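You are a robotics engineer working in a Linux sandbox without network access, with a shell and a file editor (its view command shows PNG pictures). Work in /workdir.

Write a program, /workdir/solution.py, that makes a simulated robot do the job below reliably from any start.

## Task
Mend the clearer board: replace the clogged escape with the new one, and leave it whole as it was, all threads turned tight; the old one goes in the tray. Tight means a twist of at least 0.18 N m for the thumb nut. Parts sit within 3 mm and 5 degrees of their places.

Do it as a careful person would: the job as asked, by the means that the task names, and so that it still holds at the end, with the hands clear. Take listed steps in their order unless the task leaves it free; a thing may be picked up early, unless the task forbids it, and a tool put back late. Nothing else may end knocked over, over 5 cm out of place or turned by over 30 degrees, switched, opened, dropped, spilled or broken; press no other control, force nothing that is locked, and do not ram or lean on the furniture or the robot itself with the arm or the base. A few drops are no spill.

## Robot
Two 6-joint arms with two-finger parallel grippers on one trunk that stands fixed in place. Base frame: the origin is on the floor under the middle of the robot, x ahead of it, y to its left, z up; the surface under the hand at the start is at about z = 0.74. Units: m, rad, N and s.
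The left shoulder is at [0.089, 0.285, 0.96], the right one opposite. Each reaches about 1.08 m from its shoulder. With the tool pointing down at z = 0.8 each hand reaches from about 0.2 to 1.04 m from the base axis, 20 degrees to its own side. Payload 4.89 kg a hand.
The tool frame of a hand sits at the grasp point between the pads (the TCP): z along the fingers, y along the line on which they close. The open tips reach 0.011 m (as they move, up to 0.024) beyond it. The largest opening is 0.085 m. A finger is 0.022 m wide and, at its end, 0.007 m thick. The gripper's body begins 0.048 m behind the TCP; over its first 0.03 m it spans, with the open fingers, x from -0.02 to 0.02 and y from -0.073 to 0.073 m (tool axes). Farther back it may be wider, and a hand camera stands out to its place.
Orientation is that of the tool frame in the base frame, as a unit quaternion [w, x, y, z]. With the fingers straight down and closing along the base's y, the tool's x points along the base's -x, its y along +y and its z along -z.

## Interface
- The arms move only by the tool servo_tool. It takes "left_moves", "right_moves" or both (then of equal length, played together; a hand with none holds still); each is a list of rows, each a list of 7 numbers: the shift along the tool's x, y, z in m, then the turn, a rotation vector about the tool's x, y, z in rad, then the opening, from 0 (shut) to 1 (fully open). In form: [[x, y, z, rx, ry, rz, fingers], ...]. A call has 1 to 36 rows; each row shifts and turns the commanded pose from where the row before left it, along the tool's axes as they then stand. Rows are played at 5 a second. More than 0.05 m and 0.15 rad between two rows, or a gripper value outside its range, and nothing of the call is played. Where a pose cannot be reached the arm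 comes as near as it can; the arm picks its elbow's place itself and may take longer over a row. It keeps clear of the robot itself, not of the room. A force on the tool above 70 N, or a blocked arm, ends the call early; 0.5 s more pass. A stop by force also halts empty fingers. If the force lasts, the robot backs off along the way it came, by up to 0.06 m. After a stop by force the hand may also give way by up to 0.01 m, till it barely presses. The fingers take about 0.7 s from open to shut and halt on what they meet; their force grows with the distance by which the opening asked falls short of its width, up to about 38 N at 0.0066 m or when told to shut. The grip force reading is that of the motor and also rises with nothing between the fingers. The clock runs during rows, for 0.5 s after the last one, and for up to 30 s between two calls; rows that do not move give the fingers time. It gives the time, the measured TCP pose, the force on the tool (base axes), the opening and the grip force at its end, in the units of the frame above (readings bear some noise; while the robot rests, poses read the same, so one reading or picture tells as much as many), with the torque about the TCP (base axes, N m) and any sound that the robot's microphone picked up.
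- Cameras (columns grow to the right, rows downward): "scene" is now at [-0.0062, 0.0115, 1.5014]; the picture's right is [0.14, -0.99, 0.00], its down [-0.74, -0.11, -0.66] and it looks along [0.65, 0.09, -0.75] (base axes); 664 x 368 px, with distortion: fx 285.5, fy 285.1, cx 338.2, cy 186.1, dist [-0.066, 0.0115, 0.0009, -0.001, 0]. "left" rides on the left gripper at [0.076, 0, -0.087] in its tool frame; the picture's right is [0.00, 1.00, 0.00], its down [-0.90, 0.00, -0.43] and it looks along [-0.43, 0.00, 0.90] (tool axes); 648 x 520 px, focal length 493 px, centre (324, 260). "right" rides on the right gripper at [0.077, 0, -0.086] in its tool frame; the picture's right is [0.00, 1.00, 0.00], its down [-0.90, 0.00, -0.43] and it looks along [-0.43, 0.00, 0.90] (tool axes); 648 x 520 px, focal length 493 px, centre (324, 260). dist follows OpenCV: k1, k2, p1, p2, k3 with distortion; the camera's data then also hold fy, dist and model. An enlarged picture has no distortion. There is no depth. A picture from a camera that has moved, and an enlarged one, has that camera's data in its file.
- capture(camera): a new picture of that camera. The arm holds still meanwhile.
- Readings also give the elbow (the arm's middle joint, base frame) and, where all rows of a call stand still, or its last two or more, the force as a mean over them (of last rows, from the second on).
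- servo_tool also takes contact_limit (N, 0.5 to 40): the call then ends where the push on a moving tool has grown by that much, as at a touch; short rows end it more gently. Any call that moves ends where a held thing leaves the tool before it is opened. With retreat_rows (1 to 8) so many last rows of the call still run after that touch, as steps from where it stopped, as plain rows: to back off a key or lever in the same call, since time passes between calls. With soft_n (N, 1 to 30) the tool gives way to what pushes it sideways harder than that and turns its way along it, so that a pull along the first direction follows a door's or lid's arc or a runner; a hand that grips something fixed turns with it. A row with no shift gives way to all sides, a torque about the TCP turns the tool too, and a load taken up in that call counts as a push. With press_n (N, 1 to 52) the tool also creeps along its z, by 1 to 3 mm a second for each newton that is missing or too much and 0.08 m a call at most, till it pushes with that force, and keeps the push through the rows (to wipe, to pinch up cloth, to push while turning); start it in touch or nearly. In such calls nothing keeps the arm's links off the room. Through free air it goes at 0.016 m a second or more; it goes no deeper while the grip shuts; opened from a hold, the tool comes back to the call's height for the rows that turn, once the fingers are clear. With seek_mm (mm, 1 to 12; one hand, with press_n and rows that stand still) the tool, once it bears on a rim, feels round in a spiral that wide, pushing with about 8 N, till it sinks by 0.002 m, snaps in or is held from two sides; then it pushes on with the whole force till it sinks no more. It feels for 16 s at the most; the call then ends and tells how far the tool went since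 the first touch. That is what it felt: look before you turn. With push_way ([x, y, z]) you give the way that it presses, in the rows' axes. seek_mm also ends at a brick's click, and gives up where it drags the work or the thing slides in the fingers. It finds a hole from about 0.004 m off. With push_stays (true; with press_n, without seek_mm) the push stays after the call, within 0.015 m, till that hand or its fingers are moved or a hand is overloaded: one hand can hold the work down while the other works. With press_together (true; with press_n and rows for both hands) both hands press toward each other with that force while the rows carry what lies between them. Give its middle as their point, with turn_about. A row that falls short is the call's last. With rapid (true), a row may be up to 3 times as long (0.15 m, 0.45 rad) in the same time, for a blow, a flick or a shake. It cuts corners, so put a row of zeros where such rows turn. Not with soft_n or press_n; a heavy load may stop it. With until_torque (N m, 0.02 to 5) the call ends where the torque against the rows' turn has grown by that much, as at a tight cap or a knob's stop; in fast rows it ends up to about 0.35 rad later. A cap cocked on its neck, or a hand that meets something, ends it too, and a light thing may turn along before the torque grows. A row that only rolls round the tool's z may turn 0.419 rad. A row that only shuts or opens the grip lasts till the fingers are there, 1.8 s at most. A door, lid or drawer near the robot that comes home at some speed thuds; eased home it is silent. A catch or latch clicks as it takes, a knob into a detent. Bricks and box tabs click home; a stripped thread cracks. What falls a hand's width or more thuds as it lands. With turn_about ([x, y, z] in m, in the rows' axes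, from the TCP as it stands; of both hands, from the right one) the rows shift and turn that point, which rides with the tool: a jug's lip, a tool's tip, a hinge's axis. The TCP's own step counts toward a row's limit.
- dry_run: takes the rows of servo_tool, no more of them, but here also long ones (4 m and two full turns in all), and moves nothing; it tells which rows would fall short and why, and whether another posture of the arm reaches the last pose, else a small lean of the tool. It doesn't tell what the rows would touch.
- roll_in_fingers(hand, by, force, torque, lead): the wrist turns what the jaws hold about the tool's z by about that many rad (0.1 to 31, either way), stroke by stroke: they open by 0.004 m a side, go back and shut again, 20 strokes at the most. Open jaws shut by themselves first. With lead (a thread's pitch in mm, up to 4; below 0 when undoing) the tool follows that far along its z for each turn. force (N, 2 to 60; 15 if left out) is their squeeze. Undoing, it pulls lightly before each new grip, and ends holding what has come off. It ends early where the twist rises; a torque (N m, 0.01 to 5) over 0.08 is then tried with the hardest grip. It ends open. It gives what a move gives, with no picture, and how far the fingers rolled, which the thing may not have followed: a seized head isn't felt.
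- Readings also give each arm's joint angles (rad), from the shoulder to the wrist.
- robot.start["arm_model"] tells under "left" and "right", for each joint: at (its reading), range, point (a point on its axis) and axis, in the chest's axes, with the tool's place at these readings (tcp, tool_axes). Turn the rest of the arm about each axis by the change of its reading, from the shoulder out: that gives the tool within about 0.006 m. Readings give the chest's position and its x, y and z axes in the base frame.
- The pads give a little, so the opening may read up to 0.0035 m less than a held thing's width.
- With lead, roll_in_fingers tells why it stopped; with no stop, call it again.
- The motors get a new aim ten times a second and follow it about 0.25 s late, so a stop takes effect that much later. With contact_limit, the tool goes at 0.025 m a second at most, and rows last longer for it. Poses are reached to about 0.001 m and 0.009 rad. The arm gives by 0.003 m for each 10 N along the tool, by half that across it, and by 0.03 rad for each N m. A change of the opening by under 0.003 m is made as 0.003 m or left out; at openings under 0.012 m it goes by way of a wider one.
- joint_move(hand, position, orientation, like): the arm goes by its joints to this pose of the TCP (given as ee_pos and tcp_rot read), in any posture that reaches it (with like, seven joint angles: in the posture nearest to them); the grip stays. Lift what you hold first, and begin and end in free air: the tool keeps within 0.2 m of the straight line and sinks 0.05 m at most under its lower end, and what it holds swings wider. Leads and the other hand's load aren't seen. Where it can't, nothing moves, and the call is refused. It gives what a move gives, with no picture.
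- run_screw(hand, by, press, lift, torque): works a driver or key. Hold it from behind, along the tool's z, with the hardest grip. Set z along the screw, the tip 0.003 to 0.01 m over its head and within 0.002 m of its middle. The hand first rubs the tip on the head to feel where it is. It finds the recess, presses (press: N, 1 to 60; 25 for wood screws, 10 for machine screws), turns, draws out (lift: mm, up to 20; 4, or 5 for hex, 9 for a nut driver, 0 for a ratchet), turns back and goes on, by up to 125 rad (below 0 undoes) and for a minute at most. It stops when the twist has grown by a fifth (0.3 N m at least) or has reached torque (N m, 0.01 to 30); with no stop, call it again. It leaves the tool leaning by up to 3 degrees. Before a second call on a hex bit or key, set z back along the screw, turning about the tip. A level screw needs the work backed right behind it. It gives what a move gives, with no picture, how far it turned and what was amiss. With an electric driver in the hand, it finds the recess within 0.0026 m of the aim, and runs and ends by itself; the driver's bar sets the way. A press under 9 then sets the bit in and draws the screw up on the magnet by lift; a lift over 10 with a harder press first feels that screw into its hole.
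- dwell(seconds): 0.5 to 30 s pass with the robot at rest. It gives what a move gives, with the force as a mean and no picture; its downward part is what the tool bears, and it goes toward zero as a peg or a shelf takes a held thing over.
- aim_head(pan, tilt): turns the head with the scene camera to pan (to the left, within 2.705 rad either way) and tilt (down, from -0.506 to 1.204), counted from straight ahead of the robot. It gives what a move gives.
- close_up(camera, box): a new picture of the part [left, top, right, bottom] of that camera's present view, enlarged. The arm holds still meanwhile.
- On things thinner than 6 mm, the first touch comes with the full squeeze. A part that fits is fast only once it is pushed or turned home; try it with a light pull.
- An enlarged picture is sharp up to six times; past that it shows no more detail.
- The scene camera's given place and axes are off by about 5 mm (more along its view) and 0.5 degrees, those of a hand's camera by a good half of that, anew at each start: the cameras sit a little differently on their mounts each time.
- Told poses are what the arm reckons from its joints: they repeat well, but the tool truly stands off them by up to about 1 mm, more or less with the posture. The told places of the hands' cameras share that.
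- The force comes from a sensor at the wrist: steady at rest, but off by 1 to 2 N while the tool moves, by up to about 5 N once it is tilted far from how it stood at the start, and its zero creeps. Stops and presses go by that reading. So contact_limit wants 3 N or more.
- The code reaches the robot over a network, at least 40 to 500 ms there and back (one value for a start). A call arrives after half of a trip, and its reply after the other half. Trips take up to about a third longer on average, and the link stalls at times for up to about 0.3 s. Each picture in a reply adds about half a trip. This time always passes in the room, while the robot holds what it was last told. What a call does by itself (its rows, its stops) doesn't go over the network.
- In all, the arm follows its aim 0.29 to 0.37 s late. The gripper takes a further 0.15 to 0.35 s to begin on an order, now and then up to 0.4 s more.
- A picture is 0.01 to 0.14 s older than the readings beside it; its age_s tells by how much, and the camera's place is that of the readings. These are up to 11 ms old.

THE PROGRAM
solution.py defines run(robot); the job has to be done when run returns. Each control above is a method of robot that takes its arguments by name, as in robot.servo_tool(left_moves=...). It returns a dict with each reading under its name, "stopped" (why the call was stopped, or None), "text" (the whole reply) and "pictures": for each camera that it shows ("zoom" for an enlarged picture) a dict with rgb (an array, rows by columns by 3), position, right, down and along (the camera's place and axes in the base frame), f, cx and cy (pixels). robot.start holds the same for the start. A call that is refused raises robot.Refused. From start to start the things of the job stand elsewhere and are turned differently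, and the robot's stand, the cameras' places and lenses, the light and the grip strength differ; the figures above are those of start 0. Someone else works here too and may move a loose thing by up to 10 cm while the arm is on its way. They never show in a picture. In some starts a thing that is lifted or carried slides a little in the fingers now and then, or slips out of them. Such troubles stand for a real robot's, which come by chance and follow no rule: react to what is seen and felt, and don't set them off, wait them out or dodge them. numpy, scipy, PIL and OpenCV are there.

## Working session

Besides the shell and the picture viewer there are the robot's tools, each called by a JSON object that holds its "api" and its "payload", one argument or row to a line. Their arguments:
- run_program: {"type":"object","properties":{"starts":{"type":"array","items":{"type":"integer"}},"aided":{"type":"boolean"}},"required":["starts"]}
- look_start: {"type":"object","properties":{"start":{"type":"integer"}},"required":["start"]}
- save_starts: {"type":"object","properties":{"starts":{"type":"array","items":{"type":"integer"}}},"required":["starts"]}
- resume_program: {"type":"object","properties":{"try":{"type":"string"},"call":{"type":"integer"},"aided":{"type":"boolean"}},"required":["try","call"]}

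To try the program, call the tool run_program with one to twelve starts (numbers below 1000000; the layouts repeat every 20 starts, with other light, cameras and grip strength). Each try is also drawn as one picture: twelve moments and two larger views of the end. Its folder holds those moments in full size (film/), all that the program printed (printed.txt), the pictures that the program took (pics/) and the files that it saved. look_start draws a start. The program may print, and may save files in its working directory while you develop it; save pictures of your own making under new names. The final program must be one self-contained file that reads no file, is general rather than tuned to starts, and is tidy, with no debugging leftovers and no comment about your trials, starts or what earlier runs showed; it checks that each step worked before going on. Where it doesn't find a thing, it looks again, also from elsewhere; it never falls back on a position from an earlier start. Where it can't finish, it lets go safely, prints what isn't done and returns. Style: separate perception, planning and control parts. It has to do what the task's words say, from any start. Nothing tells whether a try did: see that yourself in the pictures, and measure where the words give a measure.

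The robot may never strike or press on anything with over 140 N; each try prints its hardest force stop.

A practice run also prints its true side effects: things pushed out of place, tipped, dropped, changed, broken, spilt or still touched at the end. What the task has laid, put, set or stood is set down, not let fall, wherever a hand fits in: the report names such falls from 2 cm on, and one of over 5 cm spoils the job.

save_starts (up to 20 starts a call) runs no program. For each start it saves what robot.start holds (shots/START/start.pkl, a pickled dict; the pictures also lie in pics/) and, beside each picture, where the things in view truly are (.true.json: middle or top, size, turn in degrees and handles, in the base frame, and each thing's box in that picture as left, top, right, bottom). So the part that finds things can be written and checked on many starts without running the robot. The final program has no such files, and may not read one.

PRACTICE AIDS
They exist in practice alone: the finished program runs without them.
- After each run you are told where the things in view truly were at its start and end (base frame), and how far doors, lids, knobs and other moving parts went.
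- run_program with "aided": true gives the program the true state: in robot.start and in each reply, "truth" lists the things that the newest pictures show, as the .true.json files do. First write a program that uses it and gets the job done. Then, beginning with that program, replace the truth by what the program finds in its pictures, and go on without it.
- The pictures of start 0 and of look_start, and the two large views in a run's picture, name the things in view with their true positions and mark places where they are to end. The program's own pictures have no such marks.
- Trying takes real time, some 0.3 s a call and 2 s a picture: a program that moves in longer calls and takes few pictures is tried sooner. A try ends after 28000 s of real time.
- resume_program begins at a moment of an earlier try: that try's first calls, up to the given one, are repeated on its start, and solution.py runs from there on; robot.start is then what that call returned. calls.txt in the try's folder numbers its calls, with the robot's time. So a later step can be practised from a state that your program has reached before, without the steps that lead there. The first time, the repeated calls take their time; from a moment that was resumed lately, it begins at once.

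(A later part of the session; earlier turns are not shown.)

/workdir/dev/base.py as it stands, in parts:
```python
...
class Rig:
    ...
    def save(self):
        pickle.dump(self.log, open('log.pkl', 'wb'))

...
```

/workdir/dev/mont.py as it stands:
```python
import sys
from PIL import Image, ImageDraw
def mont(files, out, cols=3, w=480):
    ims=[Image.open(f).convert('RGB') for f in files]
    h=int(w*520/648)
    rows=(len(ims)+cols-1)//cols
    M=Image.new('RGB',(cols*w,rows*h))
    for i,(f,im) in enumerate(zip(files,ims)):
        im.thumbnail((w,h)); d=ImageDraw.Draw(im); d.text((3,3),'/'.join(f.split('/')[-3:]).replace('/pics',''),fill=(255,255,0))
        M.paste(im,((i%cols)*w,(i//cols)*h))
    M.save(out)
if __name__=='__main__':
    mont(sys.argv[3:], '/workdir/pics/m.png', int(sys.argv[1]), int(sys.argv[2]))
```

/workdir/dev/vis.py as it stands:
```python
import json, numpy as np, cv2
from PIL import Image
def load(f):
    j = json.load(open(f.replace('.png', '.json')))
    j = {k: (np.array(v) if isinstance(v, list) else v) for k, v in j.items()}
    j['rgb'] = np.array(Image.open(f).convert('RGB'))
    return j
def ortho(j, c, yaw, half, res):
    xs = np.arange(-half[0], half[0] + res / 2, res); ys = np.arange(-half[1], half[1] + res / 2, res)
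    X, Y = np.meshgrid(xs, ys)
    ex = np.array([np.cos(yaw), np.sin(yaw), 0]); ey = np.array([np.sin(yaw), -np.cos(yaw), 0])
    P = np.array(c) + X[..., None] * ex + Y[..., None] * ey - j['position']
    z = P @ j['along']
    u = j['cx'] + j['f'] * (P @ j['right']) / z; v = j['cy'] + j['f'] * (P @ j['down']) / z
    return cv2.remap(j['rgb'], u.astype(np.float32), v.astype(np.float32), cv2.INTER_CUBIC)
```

```bash
cd /workdir; ls runs; d=$(ls -d runs/*start14 | tail -1); cut -c1-220 $d/printed.txt;  python3 dev/mont.py 5 360 $(ls $d/pics/*.png | tail -n +4)
```

```text
002_start0
003_start0
004_start0
005_start0
006_start0
007_start0
008_start0
009_start0
010_start0
011_start0
012_start12
012_start14
012_start17
012_start3
1 servo_tool t 3.2 right [0.4994, -0.5207, 0.9998] yaw -0.000 F [0.7, 0.1, -0.4] T [-0.03, 0.1, -0.01] w 0.0853 0.1 j7 -0.529 stop:  []
2 servo_tool t 5.4 left [0.5001, 0.6002, 0.9999] yaw 0.000 F [0.5, -0.2, 0.3] T [0.04, 0.07, 0.01] w 0.0853 0.0 j7 -0.675 stop:  []
7 servo_tool t 10.3 left [0.6917, 0.4438, 0.9504] yaw -0.000 F [0.5, 0.3, 0.5] T [-0.03, 0.09, 0.01] w 0.0853 0.0 j7 -0.251 stop:  []
9 servo_tool t 12.9 left [0.6813, 0.4386, 0.8503] yaw -0.208 F [0.9, 0.2, 0.5] T [-0.03, 0.14, 0.01] w 0.0853 0.0 j7 -0.456 stop:  []
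11 servo_tool t 15.7 left [0.7921, 0.1273, 0.9496] yaw -0.144 F [0.7, 0.3, 0.2] T [-0.06, 0.1, 0.0] w 0.0853 0.1 j7 0.068 stop:  []
13 servo_tool t 17.3 left [0.7629, 0.131, 0.8502] yaw -0.134 F [0.9, 0.1, 0.4] T [0.0, 0.14, 0.02] w 0.0853 0.1 j7 0.077 stop:  []
15 servo_tool t 20.5 left [0.763, 0.132, 0.8501] yaw 1.358 F [0.1, -0.4, 0.7] T [0.05, 0.01, 0.0] w 0.0853 0.0 j7 1.569 stop:  []
17 servo_tool t 23.7 left [0.763, 0.1318, 0.8302] yaw -0.144 F [0.4, 0.1, 0.7] T [0.0, 0.07, 0.01] w 0.0853 0.0 j7 0.07 stop:  []
19 servo_tool t 26.9 left [0.7633, 0.1321, 0.8505] yaw -1.636 F [0.0, 0.4, -0.5] T [-0.06, 0.0, -0.01] w 0.0853 0.0 j7 -1.424 stop:  []
21 servo_tool t 29.5 left [0.7634, 0.1319, 0.8497] yaw -2.741 F [0.7, -0.4, 0.1] T [0.06, 0.1, 0.0] w 0.0853 0.0 j7 -2.532 stop:  []
23 servo_tool t 32.2 left [0.7635, 0.1319, 0.8493] yaw -1.637 F [0.0, 0.3, 0.6] T [-0.05, 0.0, 0.0] w 0.0853 0.0 j7 -1.428 stop:  []
25 servo_tool t 35.5 left [0.7629, 0.1326, 0.8504] yaw -0.138 F [0.2, 0.3, 0.1] T [-0.02, 0.04, 0.01] w 0.0853 0.0 j7 0.073 stop:  []
27 servo_tool t 37.3 left [0.7675, 0.1589, 0.8479] yaw -0.139 F [0.1, -1.0, -0.8] T [0.1, 0.01, -0.01] w 0.0853 0.0 j7 -0.084 stop:  []
29 servo_tool t 39.5 left [0.7587, 0.1047, 0.8465] yaw -0.140 F [-0.5, 1.3, 0.5] T [-0.19, -0.05, -0.04] w 0.0853 0.1 j7 0.229 stop:  []
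31 servo_tool t 41.4 left [0.79, 0.1282, 0.8471] yaw -0.141 F [-0.7, -0.1, 1.5] T [0.0, -0.14, -0.03] w 0.0853 0.1 j7 0.059 stop:  []
33 servo_tool t 43.4 left [0.7356, 0.1358, 0.8471] yaw -0.132 F [0.3, 0.0, -1.1] T [0.02, -0.02, 0.0] w 0.0853 0.0 j7 0.086 stop:  []
35 servo_tool t 45.7 left [0.7707, 0.1815, 0.8302] yaw -0.144 F [-0.3, 0.1, -0.1] T [-0.02, -0.04, 0.01] w 0.0387 0.0 j7 0.0 stop:  []
d [ 0.  0. 10.] err [-0.2  0.1  0.3] yaw -0.005
d [0.2 0.4 0.2] err [-0.3 -0.4  0.3] yaw -0.005
d [-0.7  0.5  0.2] err [0.5 0.2 0.3] yaw -0.005
d [-0.3  0.3  0.2] err [ 0.7 -0.1  0. ] yaw -0.005
d [0.1 0.  0.3] err [ 0.6 -0.1 -0.1] yaw -0.005
d [  0.   0. -10.] err [ 0.  -0.4  0.4] yaw -0.005
d [-0.4 -0.1 -0.2] err [ 0.5 -0.2  0.3] yaw -0.005
d [ 0.3  0.  -0.1] err [ 0.2 -0.2  0.5] yaw -0.005
d [-0.4 -0.1  0. ] err [ 0.6 -0.1  0.4] yaw -0.005
d [-0.1  0.6  0.5] err [-0.1  0.3 -0.2] yaw -0.005
d [ 0.  0. 10.] err [-0.2  0.3  0.1] yaw -0.005
d [-1.4 -0.9 -0.1] err [-0.   0.   0.2] yaw -0.005
d [-0.2  0.1  0.1] err [ 0.2 -0.1  0. ] yaw -0.005
d [ 1.1 -0.6 -0.2] err [0.2 0.5 0.1] yaw -0.005
d [1.  0.3 0.3] err [ 0.1  0.5 -0.2] yaw -0.005
d [  0.   0. -10.] err [0.7 0.4 0.5] yaw -0.005
d [-0.3 -0.8  0.1] err [0.6 0.1 0.3] yaw -0.005
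d [ 0.1 -0.6 -0.3] err [ 0.4 -0.2  0.5] yaw -0.005
d [-0.  -0.5 -0. ] err [0.5 0.3 0.6] yaw -0.005
d [ 0.   0.  -0.3] err [-0.1  0.3  0.4] yaw -0.005
d [ 0.  0. 10.] err [-0.1  0.3  0.3] yaw -0.005
d [0.3 0.4 0.2] err [-0.3 -0.1  0.3] yaw -0.005
d [-0.4  0.4 -0.3] err [ 0.1 -0.5  0.5] yaw -0.005
d [ 0.4 -0.5  0.5] err [-0.4  0.1  0.1] yaw -0.005
d [-0.  -0.6 -0.2] err [-0.2 -1.1  0.2] yaw -0.005
d [  0.   0. -10.] err [-0.3 -0.3  0.3] yaw -0.005
d [ 0.   0.1 -0.5] err [-0.2 -0.2 -0.1] yaw -0.005
d [-0.6  0.1 -0.2] err [ 0.4 -0.3  0. ] yaw -0.005
d [ 0.1  0.4 -0.8] err [ 0.3  0.3 -0. ] yaw -0.005
d [ 0.1  0.6 -0.1] err [ 0.1 -0.3  0.1] yaw -0.005
d [ 0.  0. 10.] err [-0.4 -0.4  0.2] yaw -0.005
d [-0.4  0.4  0.1] err [-0.3 -0.   0.2] yaw -0.005
d [ 0.4 -0.2 -0.7] err [ 0.2 -0.  -0.2] yaw -0.005
d [-0.1 -0.2  0.4] err [-0.   0.1 -0.1] yaw -0.005
d [ 0.1 -0.8 -0.6] err [-0.2 -0.2  0.4] yaw -0.005
d [  0.   0. -10.] err [-0.2 -0.2  0.5] yaw -0.005
d [ 0.4  0.3 -0.3] err [-0.9 -0.4  0.7] yaw -0.005
d [-0.   0.2  0.2] err [-0.9 -0.7  0.4] yaw -0.005
d [ 0.4  0.1 -0. ] err [-0.2  0.2  0.3] yaw -0.005
d [-0.1  0.5 -1.1] err [ 0.  -0.6  0.6] yaw -0.005
78 servo_tool t 90.7 left [0.7699, 0.182, 0.8995] yaw -0.140 F [0.4, -0.3, -0.6] T [0.04, 0.07, -0.01] w 0.0853 0.1 j7 0.003 stop:  []
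79 servo_tool t 94.2 left [0.4995, 0.5994, 0.9993] yaw -0.002 F [0.4, -0.3, 0.9] T [0.07, 0.06, 0.0] w 0.0853 0.1 j7 -0.677 stop:  []
80 servo_tool t 96.8 right [0.7112, -0.2328, 0.9899] yaw -0.000 F [0.5, 0.2, -0.4] T [-0.03, 0.05, 0.0] w 0.0853 0.1 j7 0.08 stop:  []
82 servo_tool t 100.2 right [0.6709, -0.2334, 0.9299] yaw 1.674 F [0.1, -0.1, -0.1] T [0.02, 0.02, 0.01] w 0.0853 0.0 j7 -1.59 stop:  []
84 servo_tool t 103.8 right [0.7628, 0.1325, 0.8522] yaw -0.138 F [-0.3, -0.2, 0.0] T [0.02, -0.05, 0.0] w 0.0853 0.1 j7 0.653 stop:  []
86 servo_tool t 107.0 right [0.763, 0.1324, 0.8492] yaw 1.361 F [-0.3, 0.7, -0.5] T [-0.09, -0.05, 0.0] w 0.0853 0.1 j7 -0.845 stop:  []
88 servo_tool t 110.2 right [0.7627, 0.1326, 0.8302] yaw -0.144 F [0.2, 1.3, 0.1] T [-0.2, 0.02, 0.0] w 0.0853 0.1 j7 0.658 stop:  []
90 servo_tool t 113.4 right [0.7627, 0.1315, 0.8506] yaw -1.634 F [0.1, 0.6, 0.4] T [-0.09, 0.01, -0.01] w 0.0853 0.0 j7 2.149 stop:  []
```

View /workdir/pics/m.png

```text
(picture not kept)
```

```bash
cd /workdir; cat > /tmp/a.py <<'EOF'
import sys, glob; sys.path.insert(0,'dev')
from vis import *
j=load('runs/006_start0/pics/145_left.png')
a=ortho(j,[0.5818,0.2251,0.756],np.radians(-73.6),(0.095,0.035),0.00012)
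j=load('runs/006_start0/pics/147_left.png')
b=ortho(j,[0.768,0.486,0.756],np.radians(28),(0.095,0.035),0.00012)
j=load('runs/006_start0/pics/160_right.png')
c=ortho(j,[0.672,0.1373,0.770],np.radians(-73.6),(0.095,0.035),0.00012)
Image.fromarray(np.vstack([a,b,c])).save('pics/m.png')
EOF
python3 /tmp/a.py
```

```text
(no output)
```

View /workdir/pics/m.png

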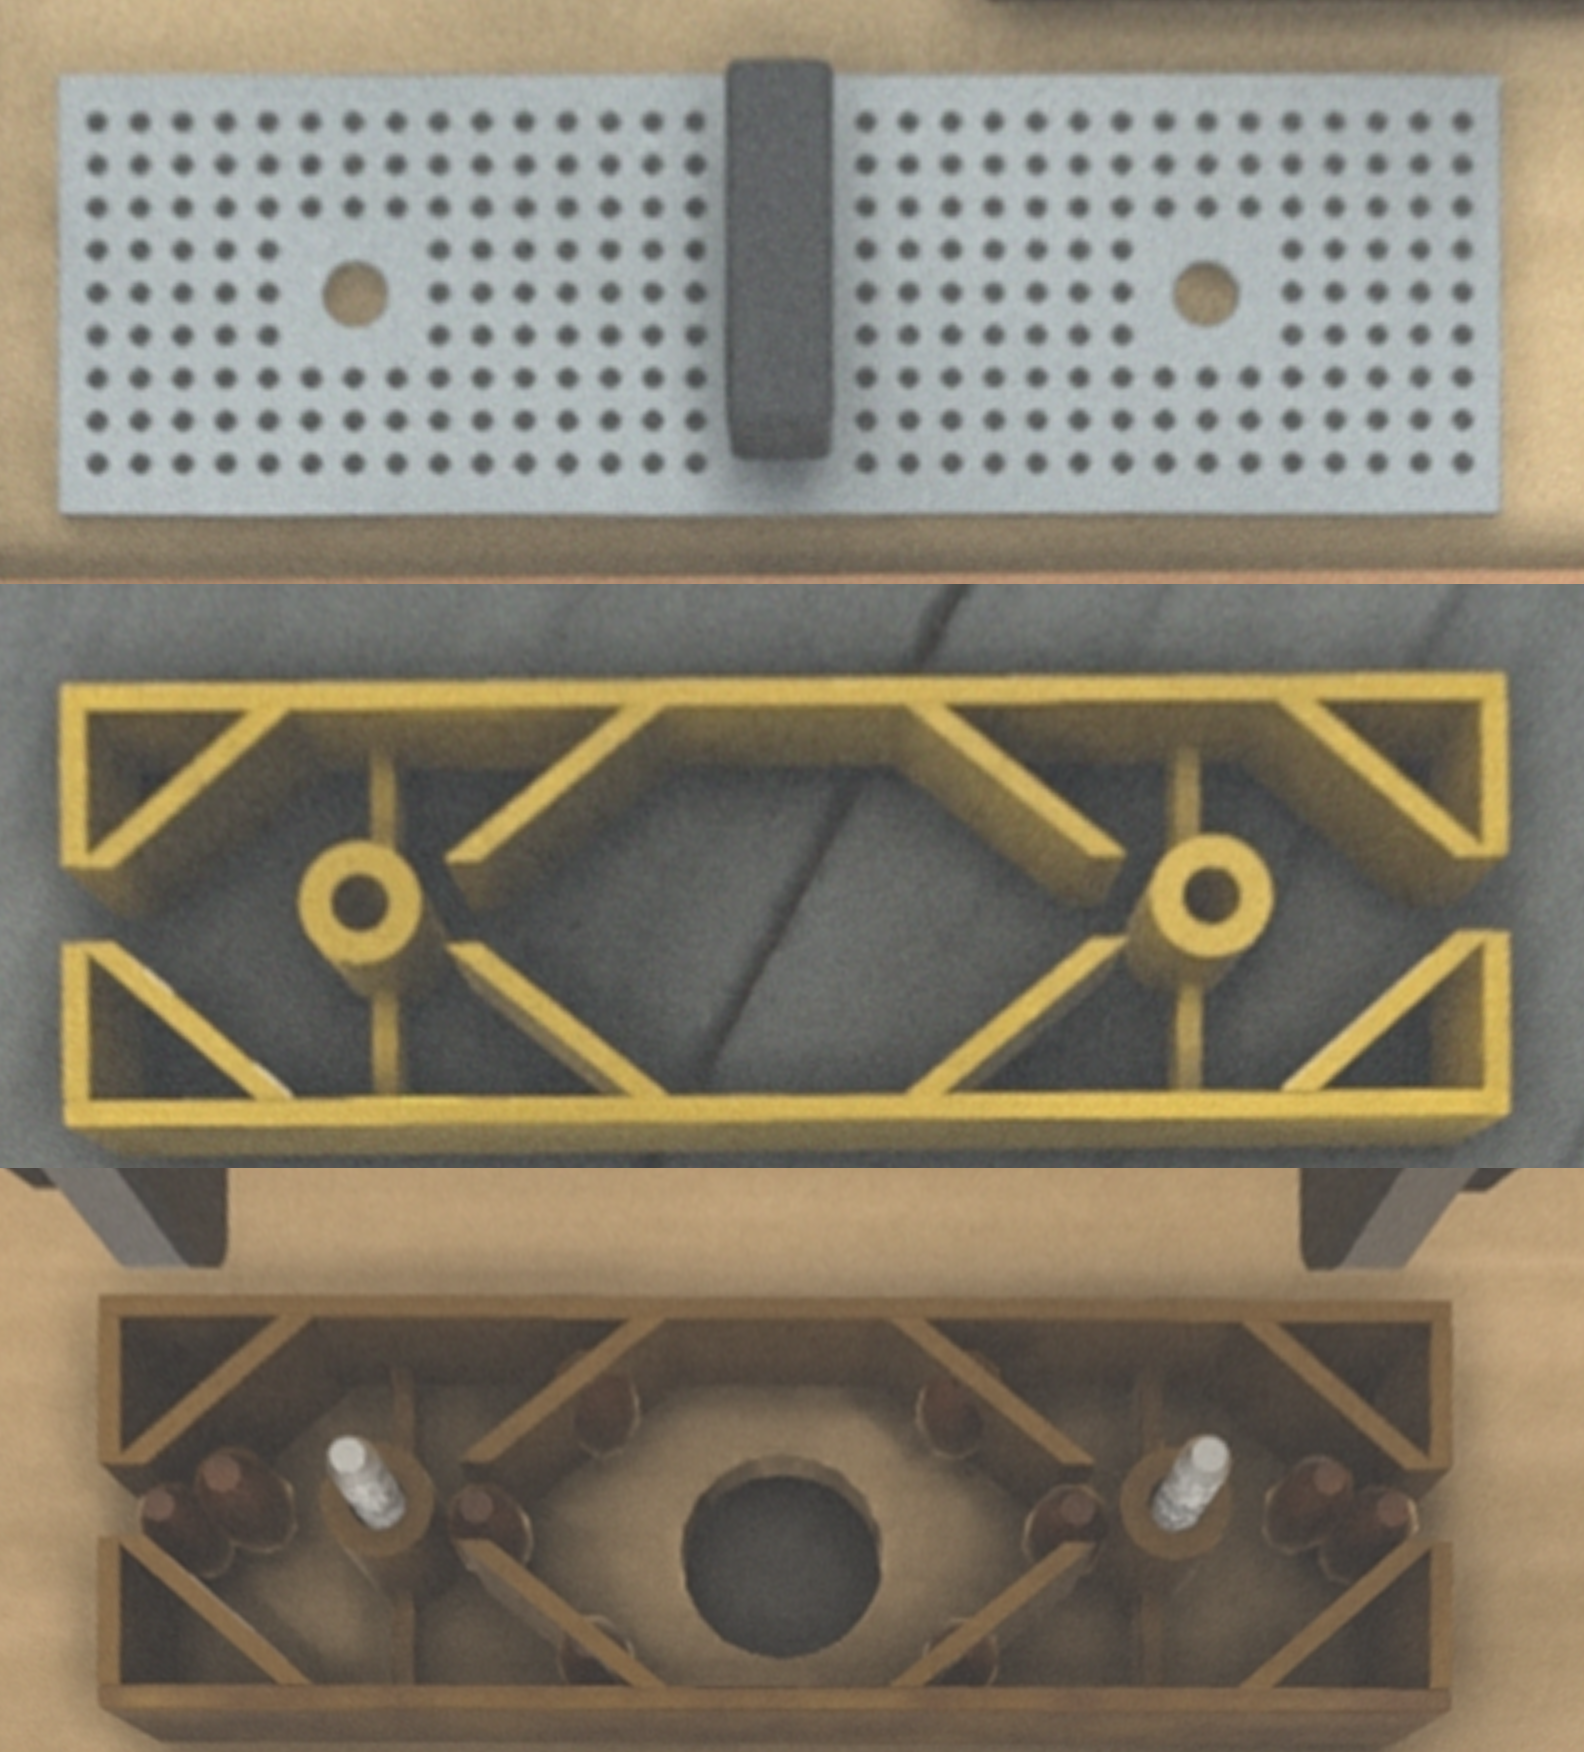

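```bash
cd /workdir/dev; cat > dots.py <<'EOF'
import numpy as np, cv2
from scipy.spatial import cKDTree
from scipy.optimize import least_squares
from scipy.spatial.transform import Rotation as Rot

def dark_spots(rgb, radius):
    grey = np.log(rgb.astype(np.float32).mean(2) + 8)
    s = radius / 1.6
    r = cv2.GaussianBlur(grey, (0, 0), 1.7 * s) - cv2.GaussianBlur(grey, (0, 0), s)
    peak = (r == cv2.dilate(r, np.ones((5, 5), np.uint8))) & (r > 0.035)
    m = int(radius) + 2
    peak[:m] = peak[-m:] = peak[:, :m] = peak[:, -m:] = False
    v, u = np.nonzero(peak)
    gu, gv = (r[v, u + 1] - r[v, u - 1]) / 2, (r[v + 1, u] - r[v - 1, u]) / 2
    uu, vv = r[v, u + 1] + r[v, u - 1] - 2 * r[v, u], r[v + 1, u] + r[v - 1, u] - 2 * r[v, u]
    uv = (r[v + 1, u + 1] + r[v - 1, u - 1] - r[v + 1, u - 1] - r[v - 1, u + 1]) / 4
    det = uu * vv - uv ** 2
    ok = det > 0.17 * (uu + vv) ** 2
    det = np.where(ok, det, 1)
    return np.c_[u - (vv * gu - uv * gv) / det, v - (uu * gv - uv * gu) / det][ok]

def lattice(spots):
    if len(spots) < 30:
        return None
    near = spots[cKDTree(spots).query(spots, 5)[1][:, 1:]] - spots[:, None]
    order = np.argsort(np.arctan2(near[..., 1], near[..., 0]), 1)
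    near = np.take_along_axis(near, order[..., None], 1)
    a, b = (near[:, 0] - near[:, 2]) / 2, (near[:, 1] - near[:, 3]) / 2
    area = a[:, 0] * b[:, 1] - a[:, 1] * b[:, 0]
    skew = np.linalg.norm(near[:, 0] + near[:, 2], axis=1) + np.linalg.norm(near[:, 1] + near[:, 3], axis=1)
    best = None
    for k in np.argsort(skew / np.sqrt(np.maximum(area, 1e-6)))[:8]:
        if area[k] < 9: continue
        H = np.linalg.inv(np.array([[a[k, 0], b[k, 0], spots[k, 0]], [a[k, 1], b[k, 1], spots[k, 1]], [0, 0, 1]]))
        for reach in (2.3, 4, 7, 12, 20, 40, 40):
            cell = cv2.perspectiveTransform(spots[None], H)[0]
            ok = (np.abs(cell - np.round(cell)).max(1) < (0.2 if reach < 40 else 0.12)) & (np.linalg.norm(cell, axis=1) < reach)
            H = cv2.findHomography(spots[ok], np.round(cell[ok]))[0] if ok.sum() >= 8 else None
            if H is None: break
        else:
            if best is None or ok.sum() > len(best[0]):
                best = np.round(cell[ok]).astype(int), spots[ok]
    return best

def is_dot(i, j):
    i, j = np.abs(i), np.abs(j)
    return (i >= 2) & (i <= 16) & (j <= 4) & ~((np.abs(i - 10) <= 1) & (j <= 1))

def cover_dots(rgb, radius):
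    found = lattice(dark_spots(rgb, radius))
    if found is None: return None
    cell, px = found
    options = []
    for c in (cell * [1, -1], cell[:, ::-1]):
        for di in range(-16, 17):
            for dj in range(-4, 5):
                options.append((is_dot(c[:, 0] + di, c[:, 1] + dj).sum(), di, dj, c))
    options.sort(key=lambda o: -o[0])
    n, di, dj, c = options[0]
    c = c + [di, dj]
    ok = is_dot(*c.T)
    return np.c_[c[ok] * 0.005, np.zeros(n)], px[ok], n - options[1][0]
EOF
cat > /tmp/a.py <<'EOF'
import sys, glob, pickle; sys.path.insert(0,'dev')
from vis import *
from dots import *
np.set_printoptions(precision=2, suppress=True, linewidth=200)
for d in sorted(glob.glob('runs/012_*')):
  st=int(d.split('start')[1])
  T=[t for t in json.load(open(f'shots/{st}/pics/000_scene.true.json'))['things'] if t['name']=='perforated cover'][0]
  c=np.array(T['centre'][:2]+[0.772]); yaw=np.radians(T['yaw'])
  for cam in ('left','right'):
    obs=[]
    for f in sorted(glob.glob(d+f'/pics/*_{cam}.png'))[3:]:
        j=load(f)
        rad=0.00125*j['f']/np.linalg.norm(j['position']-c)
        r=cover_dots(j['rgb'],rad)
        if r is None: print(f,'none'); continue
        X,px,margin=r
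        Rc=np.array([j['right'],j['down'],j['along']])
        def pr(X):
            q=(X@Rot.from_rotvec([0,0,yaw]).as_matrix().T+c-j['position'])@Rc.T
            return q[:,:2]/q[:,2:]*j['f']+[j['cx'],j['cy']]
        if np.abs(pr(X)-px).mean()>np.abs(pr(-X)-px).mean(): X=-X
        obs.append((j,Rc,X,px))
    print(d,cam,[len(o[2]) for o in obs])
    def solve(obs, free, label):
        def res(v):
            x=np.zeros(16); x[free]=v
            out=[]
            for j,Rc,X,px in obs:
                W=X@Rot.from_rotvec([x[10],x[11],yaw+x[9]]).as_matrix().T+c+x[6:9]
                q=((W-j['position'])@Rc.T-x[3:6])@Rot.from_rotvec(x[:3]).as_matrix()
                n=q[:,:2]/q[:,2:]
                n=n*(1+x[13]*(n**2).sum(1,keepdims=True))
                out.append((n*j['f']*(1+x[12])+[j['cx']+x[14],j['cy']+x[15]]-px).ravel())
            return np.concatenate(out)
        s=least_squares(res,np.zeros(len(free)),loss='soft_l1',f_scale=0.3,x_scale='jac')
        x=np.zeros(16); x[free]=s.x
        print('  %-8s rms %.2f'%(label,np.sqrt(np.mean(s.fun**2))),'rot',np.degrees(x[:3]),'t',x[3:6]*1e3,'obj',x[6:9]*1e3,np.degrees(x[9:12]),'f%% %.2f k1 %.3f'%(x[12]*100,x[13]),x[14:])
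    base=[0,1,2,3,4,5,6,7,9]
    solve(obs,base,'6')
    solve(obs,base+[12],'6+f')
    solve(obs,base+[12,13],'6+f+k')
    solve(obs,base+[12,13,14,15],'6+f+k+c')
    if cam=='left':
        solve(obs,base+[8,10,11,12,13,14,15],'all')
        solve(obs,base+[8,12],'6+f+z')
        solve(obs[1:5],base+[12],'4views')
EOF
cd ..; python3 /tmp/a.py
```

```text
runs/012_start12 left [219, 210, 205, 208, 202, 214, 206, 211, 201, 202, 218, 205, 161]
  6        rms 0.62 rot [-0.21  0.2  -0.29] t [ 1.32 -0.96  3.11] obj [ 0.7  -0.84  0.  ] [0.04 0.   0.  ] f% 0.00 k1 0.000 [0. 0.]
  6+f      rms 0.62 rot [-0.22  0.2  -0.29] t [ 1.32 -0.98  3.21] obj [ 0.7  -0.84  0.  ] [0.04 0.   0.  ] f% -0.05 k1 0.000 [0. 0.]
  6+f+k    rms 0.62 rot [-0.22  0.2  -0.29] t [ 1.32 -0.97  3.16] obj [ 0.7  -0.84  0.  ] [0.04 0.   0.  ] f% -0.04 k1 0.001 [0. 0.]
  6+f+k+c  rms 0.62 rot [-0.3   0.26 -0.28] t [ 1.37 -0.92  3.07] obj [ 0.69 -0.84  0.  ] [0.03 0.   0.  ] f% 0.01 k1 -0.000 [0.69 0.86]
  all      rms 0.42 rot [-0.14  0.33 -0.27] t [ 1.35 -0.42  2.31] obj [ 0.7  -0.86  1.2 ] [0.07 0.14 0.12] f% -0.11 k1 -0.000 [ 1.23 -0.63]
  6+f+z    rms 0.43 rot [-0.23  0.17 -0.27] t [ 1.44 -0.5   2.62] obj [ 0.7  -0.85  1.2 ] [0.02 0.   0.  ] f% -0.32 k1 0.000 [0. 0.]
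  4views   rms 0.32 rot [-0.19  1.6  -3.54] t [-3.06 -0.82  2.39] obj [ 0.73 -0.91  0.  ] [3.61 0.   0.  ] f% 0.51 k1 0.000 [0. 0.]
runs/012_start12 right [211, 203, 208, 205]
  6        rms 0.24 rot [ 0.16  0.94 -1.73] t [0.1  1.82 1.76] obj [-0.31 -2.01  0.  ] [1.66 0.   0.  ] f% 0.00 k1 0.000 [0. 0.]
  6+f      rms 0.24 rot [ 0.08  0.81 -1.46] t [0.45 1.6  0.56] obj [-0.31 -2.    0.  ] [1.37 0.   0.  ] f% 0.73 k1 0.000 [0. 0.]
  6+f+k    rms 0.24 rot [ 0.08  0.82 -1.49] t [0.42 1.61 0.5 ] obj [-0.31 -2.    0.  ] [1.39 0.   0.  ] f% 0.75 k1 0.001 [0. 0.]
  6+f+k+c  rms 0.23 rot [-0.05  0.7  -1.26] t [ 0.7   1.59 -0.13] obj [-0.32 -2.01  0.  ] [1.14 0.   0.  ] f% 1.11 k1 0.001 [-0.24  1.14]
runs/012_start14 left [218, 211, 208, 209, 206, 214, 206, 213, 201, 200, 219, 208, 165]
  6        rms 0.60 rot [-0.1   0.15 -0.05] t [-0.63 -0.55 -4.08] obj [-0.02 -1.1   0.  ] [0.35 0.   0.  ] f% 0.00 k1 0.000 [0. 0.]
  6+f      rms 0.60 rot [-0.07  0.14 -0.05] t [-0.61 -0.44 -4.63] obj [-0.01 -1.09  0.  ] [0.34 0.   0.  ] f% 0.31 k1 0.000 [0. 0.]
  6+f+k    rms 0.60 rot [-0.07  0.14 -0.05] t [-0.62 -0.44 -4.61] obj [-0.01 -1.09  0.  ] [0.34 0.   0.  ] f% 0.30 k1 -0.001 [0. 0.]
  6+f+k+c  rms 0.60 rot [-0.19  0.15 -0.05] t [-0.61 -0.36 -4.75] obj [-0.01 -1.1   0.  ] [0.34 0.   0.  ] f% 0.38 k1 -0.002 [0.07 1.3 ]
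  all      rms 0.38 rot [-0.09  0.01 -0.08] t [-0.64 -0.06 -4.9 ] obj [-0.01 -1.09  1.42] [ 0.34 -0.1  -0.13] f% -0.21 k1 0.000 [-1.29 -0.38]
  6+f+z    rms 0.39 rot [-0.1   0.17 -0.07] t [-0.7   0.06 -5.23] obj [-0.01 -1.1   1.42] [0.37 0.   0.  ] f% -0.03 k1 0.000 [0. 0.]
  4views   rms 0.21 rot [-0.17 -1.06  2.4 ] t [ 3.25 -0.64 -4.89] obj [ 0.04 -1.06  0.  ] [-2.38  0.    0.  ] f% 0.48 k1 0.000 [0. 0.]
runs/012_start14 right [212, 206, 208, 206]
  6        rms 0.25 rot [-0.05 -2.9   6.72] t [10.68 -0.63 -1.4 ] obj [-1.32 -0.97  0.  ] [-7.05  0.    0.  ] f% 0.00 k1 0.000 [0. 0.]
  6+f      rms 0.25 rot [-0.04 -2.8   6.51] t [10.35 -0.62 -1.06] obj [-1.33 -0.96  0.  ] [-6.82  0.    0.  ] f% -0.21 k1 0.000 [0. 0.]
  6+f+k    rms 0.25 rot [-0.04 -2.75  6.43] t [10.21 -0.65 -0.91] obj [-1.33 -0.96  0.  ] [-6.73  0.    0.  ] f% -0.26 k1 -0.003 [0. 0.]
  6+f+k+c  rms 0.25 rot [ 0.04 -2.88  6.71] t [10.62 -0.62 -0.61] obj [-1.32 -0.96  0.  ] [-7.04  0.    0.  ] f% -0.41 k1 -0.003 [ 0.09 -0.75]
runs/012_start17 left [218, 214, 205, 212, 206, 214, 208, 213, 203, 201, 218, 209, 163]
  6        rms 0.49 rot [-0.24 -0.43  0.33] t [ 2.8  -1.09 -1.32] obj [-0.15 -1.59  0.  ] [-0.45  0.    0.  ] f% 0.00 k1 0.000 [0. 0.]
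  6+f      rms 0.48 rot [-0.19 -0.45  0.33] t [ 2.87 -0.89 -2.55] obj [-0.12 -1.58  0.  ] [-0.46  0.    0.  ] f% 0.68 k1 0.000 [0. 0.]
  6+f+k    rms 0.48 rot [-0.2  -0.44  0.33] t [ 2.84 -0.93 -2.36] obj [-0.12 -1.58  0.  ] [-0.46  0.    0.  ] f% 0.63 k1 -0.004 [0. 0.]
  6+f+k+c  rms 0.47 rot [-0.4  -0.54  0.31] t [ 2.78 -0.78 -2.6 ] obj [-0.13 -1.59  0.  ] [-0.44  0.    0.  ] f% 0.73 k1 -0.003 [-1.05  2.25]
  all      rms 0.30 rot [-0.3  -0.51  0.28] t [ 2.59 -0.5  -2.79] obj [-0.13 -1.6   1.06] [-0.4   0.05 -0.02] f% 0.33 k1 -0.002 [-1.3   0.88]
  6+f+z    rms 0.31 rot [-0.21 -0.41  0.3 ] t [ 2.74 -0.52 -2.9 ] obj [-0.12 -1.59  1.06] [-0.43  0.    0.  ] f% 0.37 k1 0.000 [0. 0.]
  4views   rms 0.20 rot [ -0.1   16.63 -35.27] t [-46.99  13.98   5.75] obj [ 0.38 -2.08  0.  ] [39.  0.  0.] f% -0.16 k1 0.000 [0. 0.]
runs/012_start17 right [209, 205, 210, 207]
  6        rms 0.22 rot [-0.   -0.03 -0.11] t [ 1.29 -3.07  3.45] obj [-1.13 -1.15  0.  ] [-0.3  0.   0. ] f% 0.00 k1 0.000 [0. 0.]
  6+f      rms 0.22 rot [ 0.03  0.   -0.18] t [ 1.19 -2.98  4.13] obj [-1.13 -1.14  0.  ] [-0.22  0.    0.  ] f% -0.42 k1 0.000 [0. 0.]
  6+f+k    rms 0.22 rot [ 0.03 -0.   -0.17] t [ 1.2  -2.98  4.17] obj [-1.14 -1.14  0.  ] [-0.23  0.    0.  ] f% -0.43 k1 -0.001 [0. 0.]
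  6+f+k+c  rms 0.22 rot [-0.03 -0.39  0.49] t [ 1.96 -2.96  3.95] obj [-1.14 -1.16  0.  ] [-0.95  0.    0.  ] f% -0.29 k1 -0.000 [-1.34  0.47]
runs/012_start3 left [218, 214, 200, 210, 205, 216, 203, 213, 202, 204, 218, 206, 163]
  6        rms 0.42 rot [-0.08  0.21  0.16] t [-1.54  1.12  2.86] obj [ 1.72 -0.35  0.  ] [-0.31  0.    0.  ] f% 0.00 k1 0.000 [0. 0.]
  6+f      rms 0.42 rot [-0.08  0.21  0.16] t [-1.54  1.12  2.86] obj [ 1.72 -0.35  0.  ] [-0.31  0.    0.  ] f% 0.00 k1 0.000 [0. 0.]
  6+f+k    rms 0.42 rot [-0.08  0.2   0.17] t [-1.53  1.13  2.8 ] obj [ 1.72 -0.35  0.  ] [-0.31  0.    0.  ] f% 0.01 k1 0.002 [0. 0.]
  6+f+k+c  rms 0.42 rot [-0.09  0.16  0.16] t [-1.57  1.14  2.82] obj [ 1.72 -0.35  0.  ] [-0.31  0.    0.  ] f% -0.01 k1 0.002 [-0.51  0.18]
  all      rms 0.36 rot [-0.02  0.1   0.14] t [-1.56  1.21  3.03] obj [ 1.72 -0.35  0.64] [-0.31 -0.05 -0.06] f% -0.42 k1 0.002 [-1.   -1.03]
  6+f+z    rms 0.36 rot [-0.1   0.21  0.16] t [-1.53  1.31  2.9 ] obj [ 1.71 -0.35  0.63] [-0.31  0.    0.  ] f% -0.32 k1 0.000 [0. 0.]
  4views   rms 0.29 rot [-0.31 -1.92  4.52] t [4.93 0.42 2.99] obj [ 1.57 -0.2   0.  ] [-5.14  0.    0.  ] f% -0.07 k1 0.000 [0. 0.]
runs/012_start3 right [211, 205, 210, 204]
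  6        rms 0.22 rot [-0.1  -3.76  8.01] t [11.49  1.88  1.63] obj [ 1.29 -1.83  0.  ] [-9.21  0.    0.  ] f% 0.00 k1 0.000 [0. 0.]
  6+f      rms 0.22 rot [-0.05 -3.96  8.45] t [12.02  2.1   2.47] obj [ 1.29 -1.83  0.  ] [-9.69  0.    0.  ] f% -0.49 k1 0.000 [0. 0.]
  6+f+k    rms 0.22 rot [-0.05 -3.96  8.44] t [12.02  2.1   2.35] obj [ 1.29 -1.83  0.  ] [-9.68  0.    0.  ] f% -0.44 k1 0.002 [0. 0.]
  6+f+k+c  rms 0.21 rot [ 0.06 -3.91  8.37] t [11.88  2.07  2.84] obj [ 1.3  -1.83  0.  ] [-9.6  0.   0. ] f% -0.72 k1 0.001 [ 0.06 -0.99]
```

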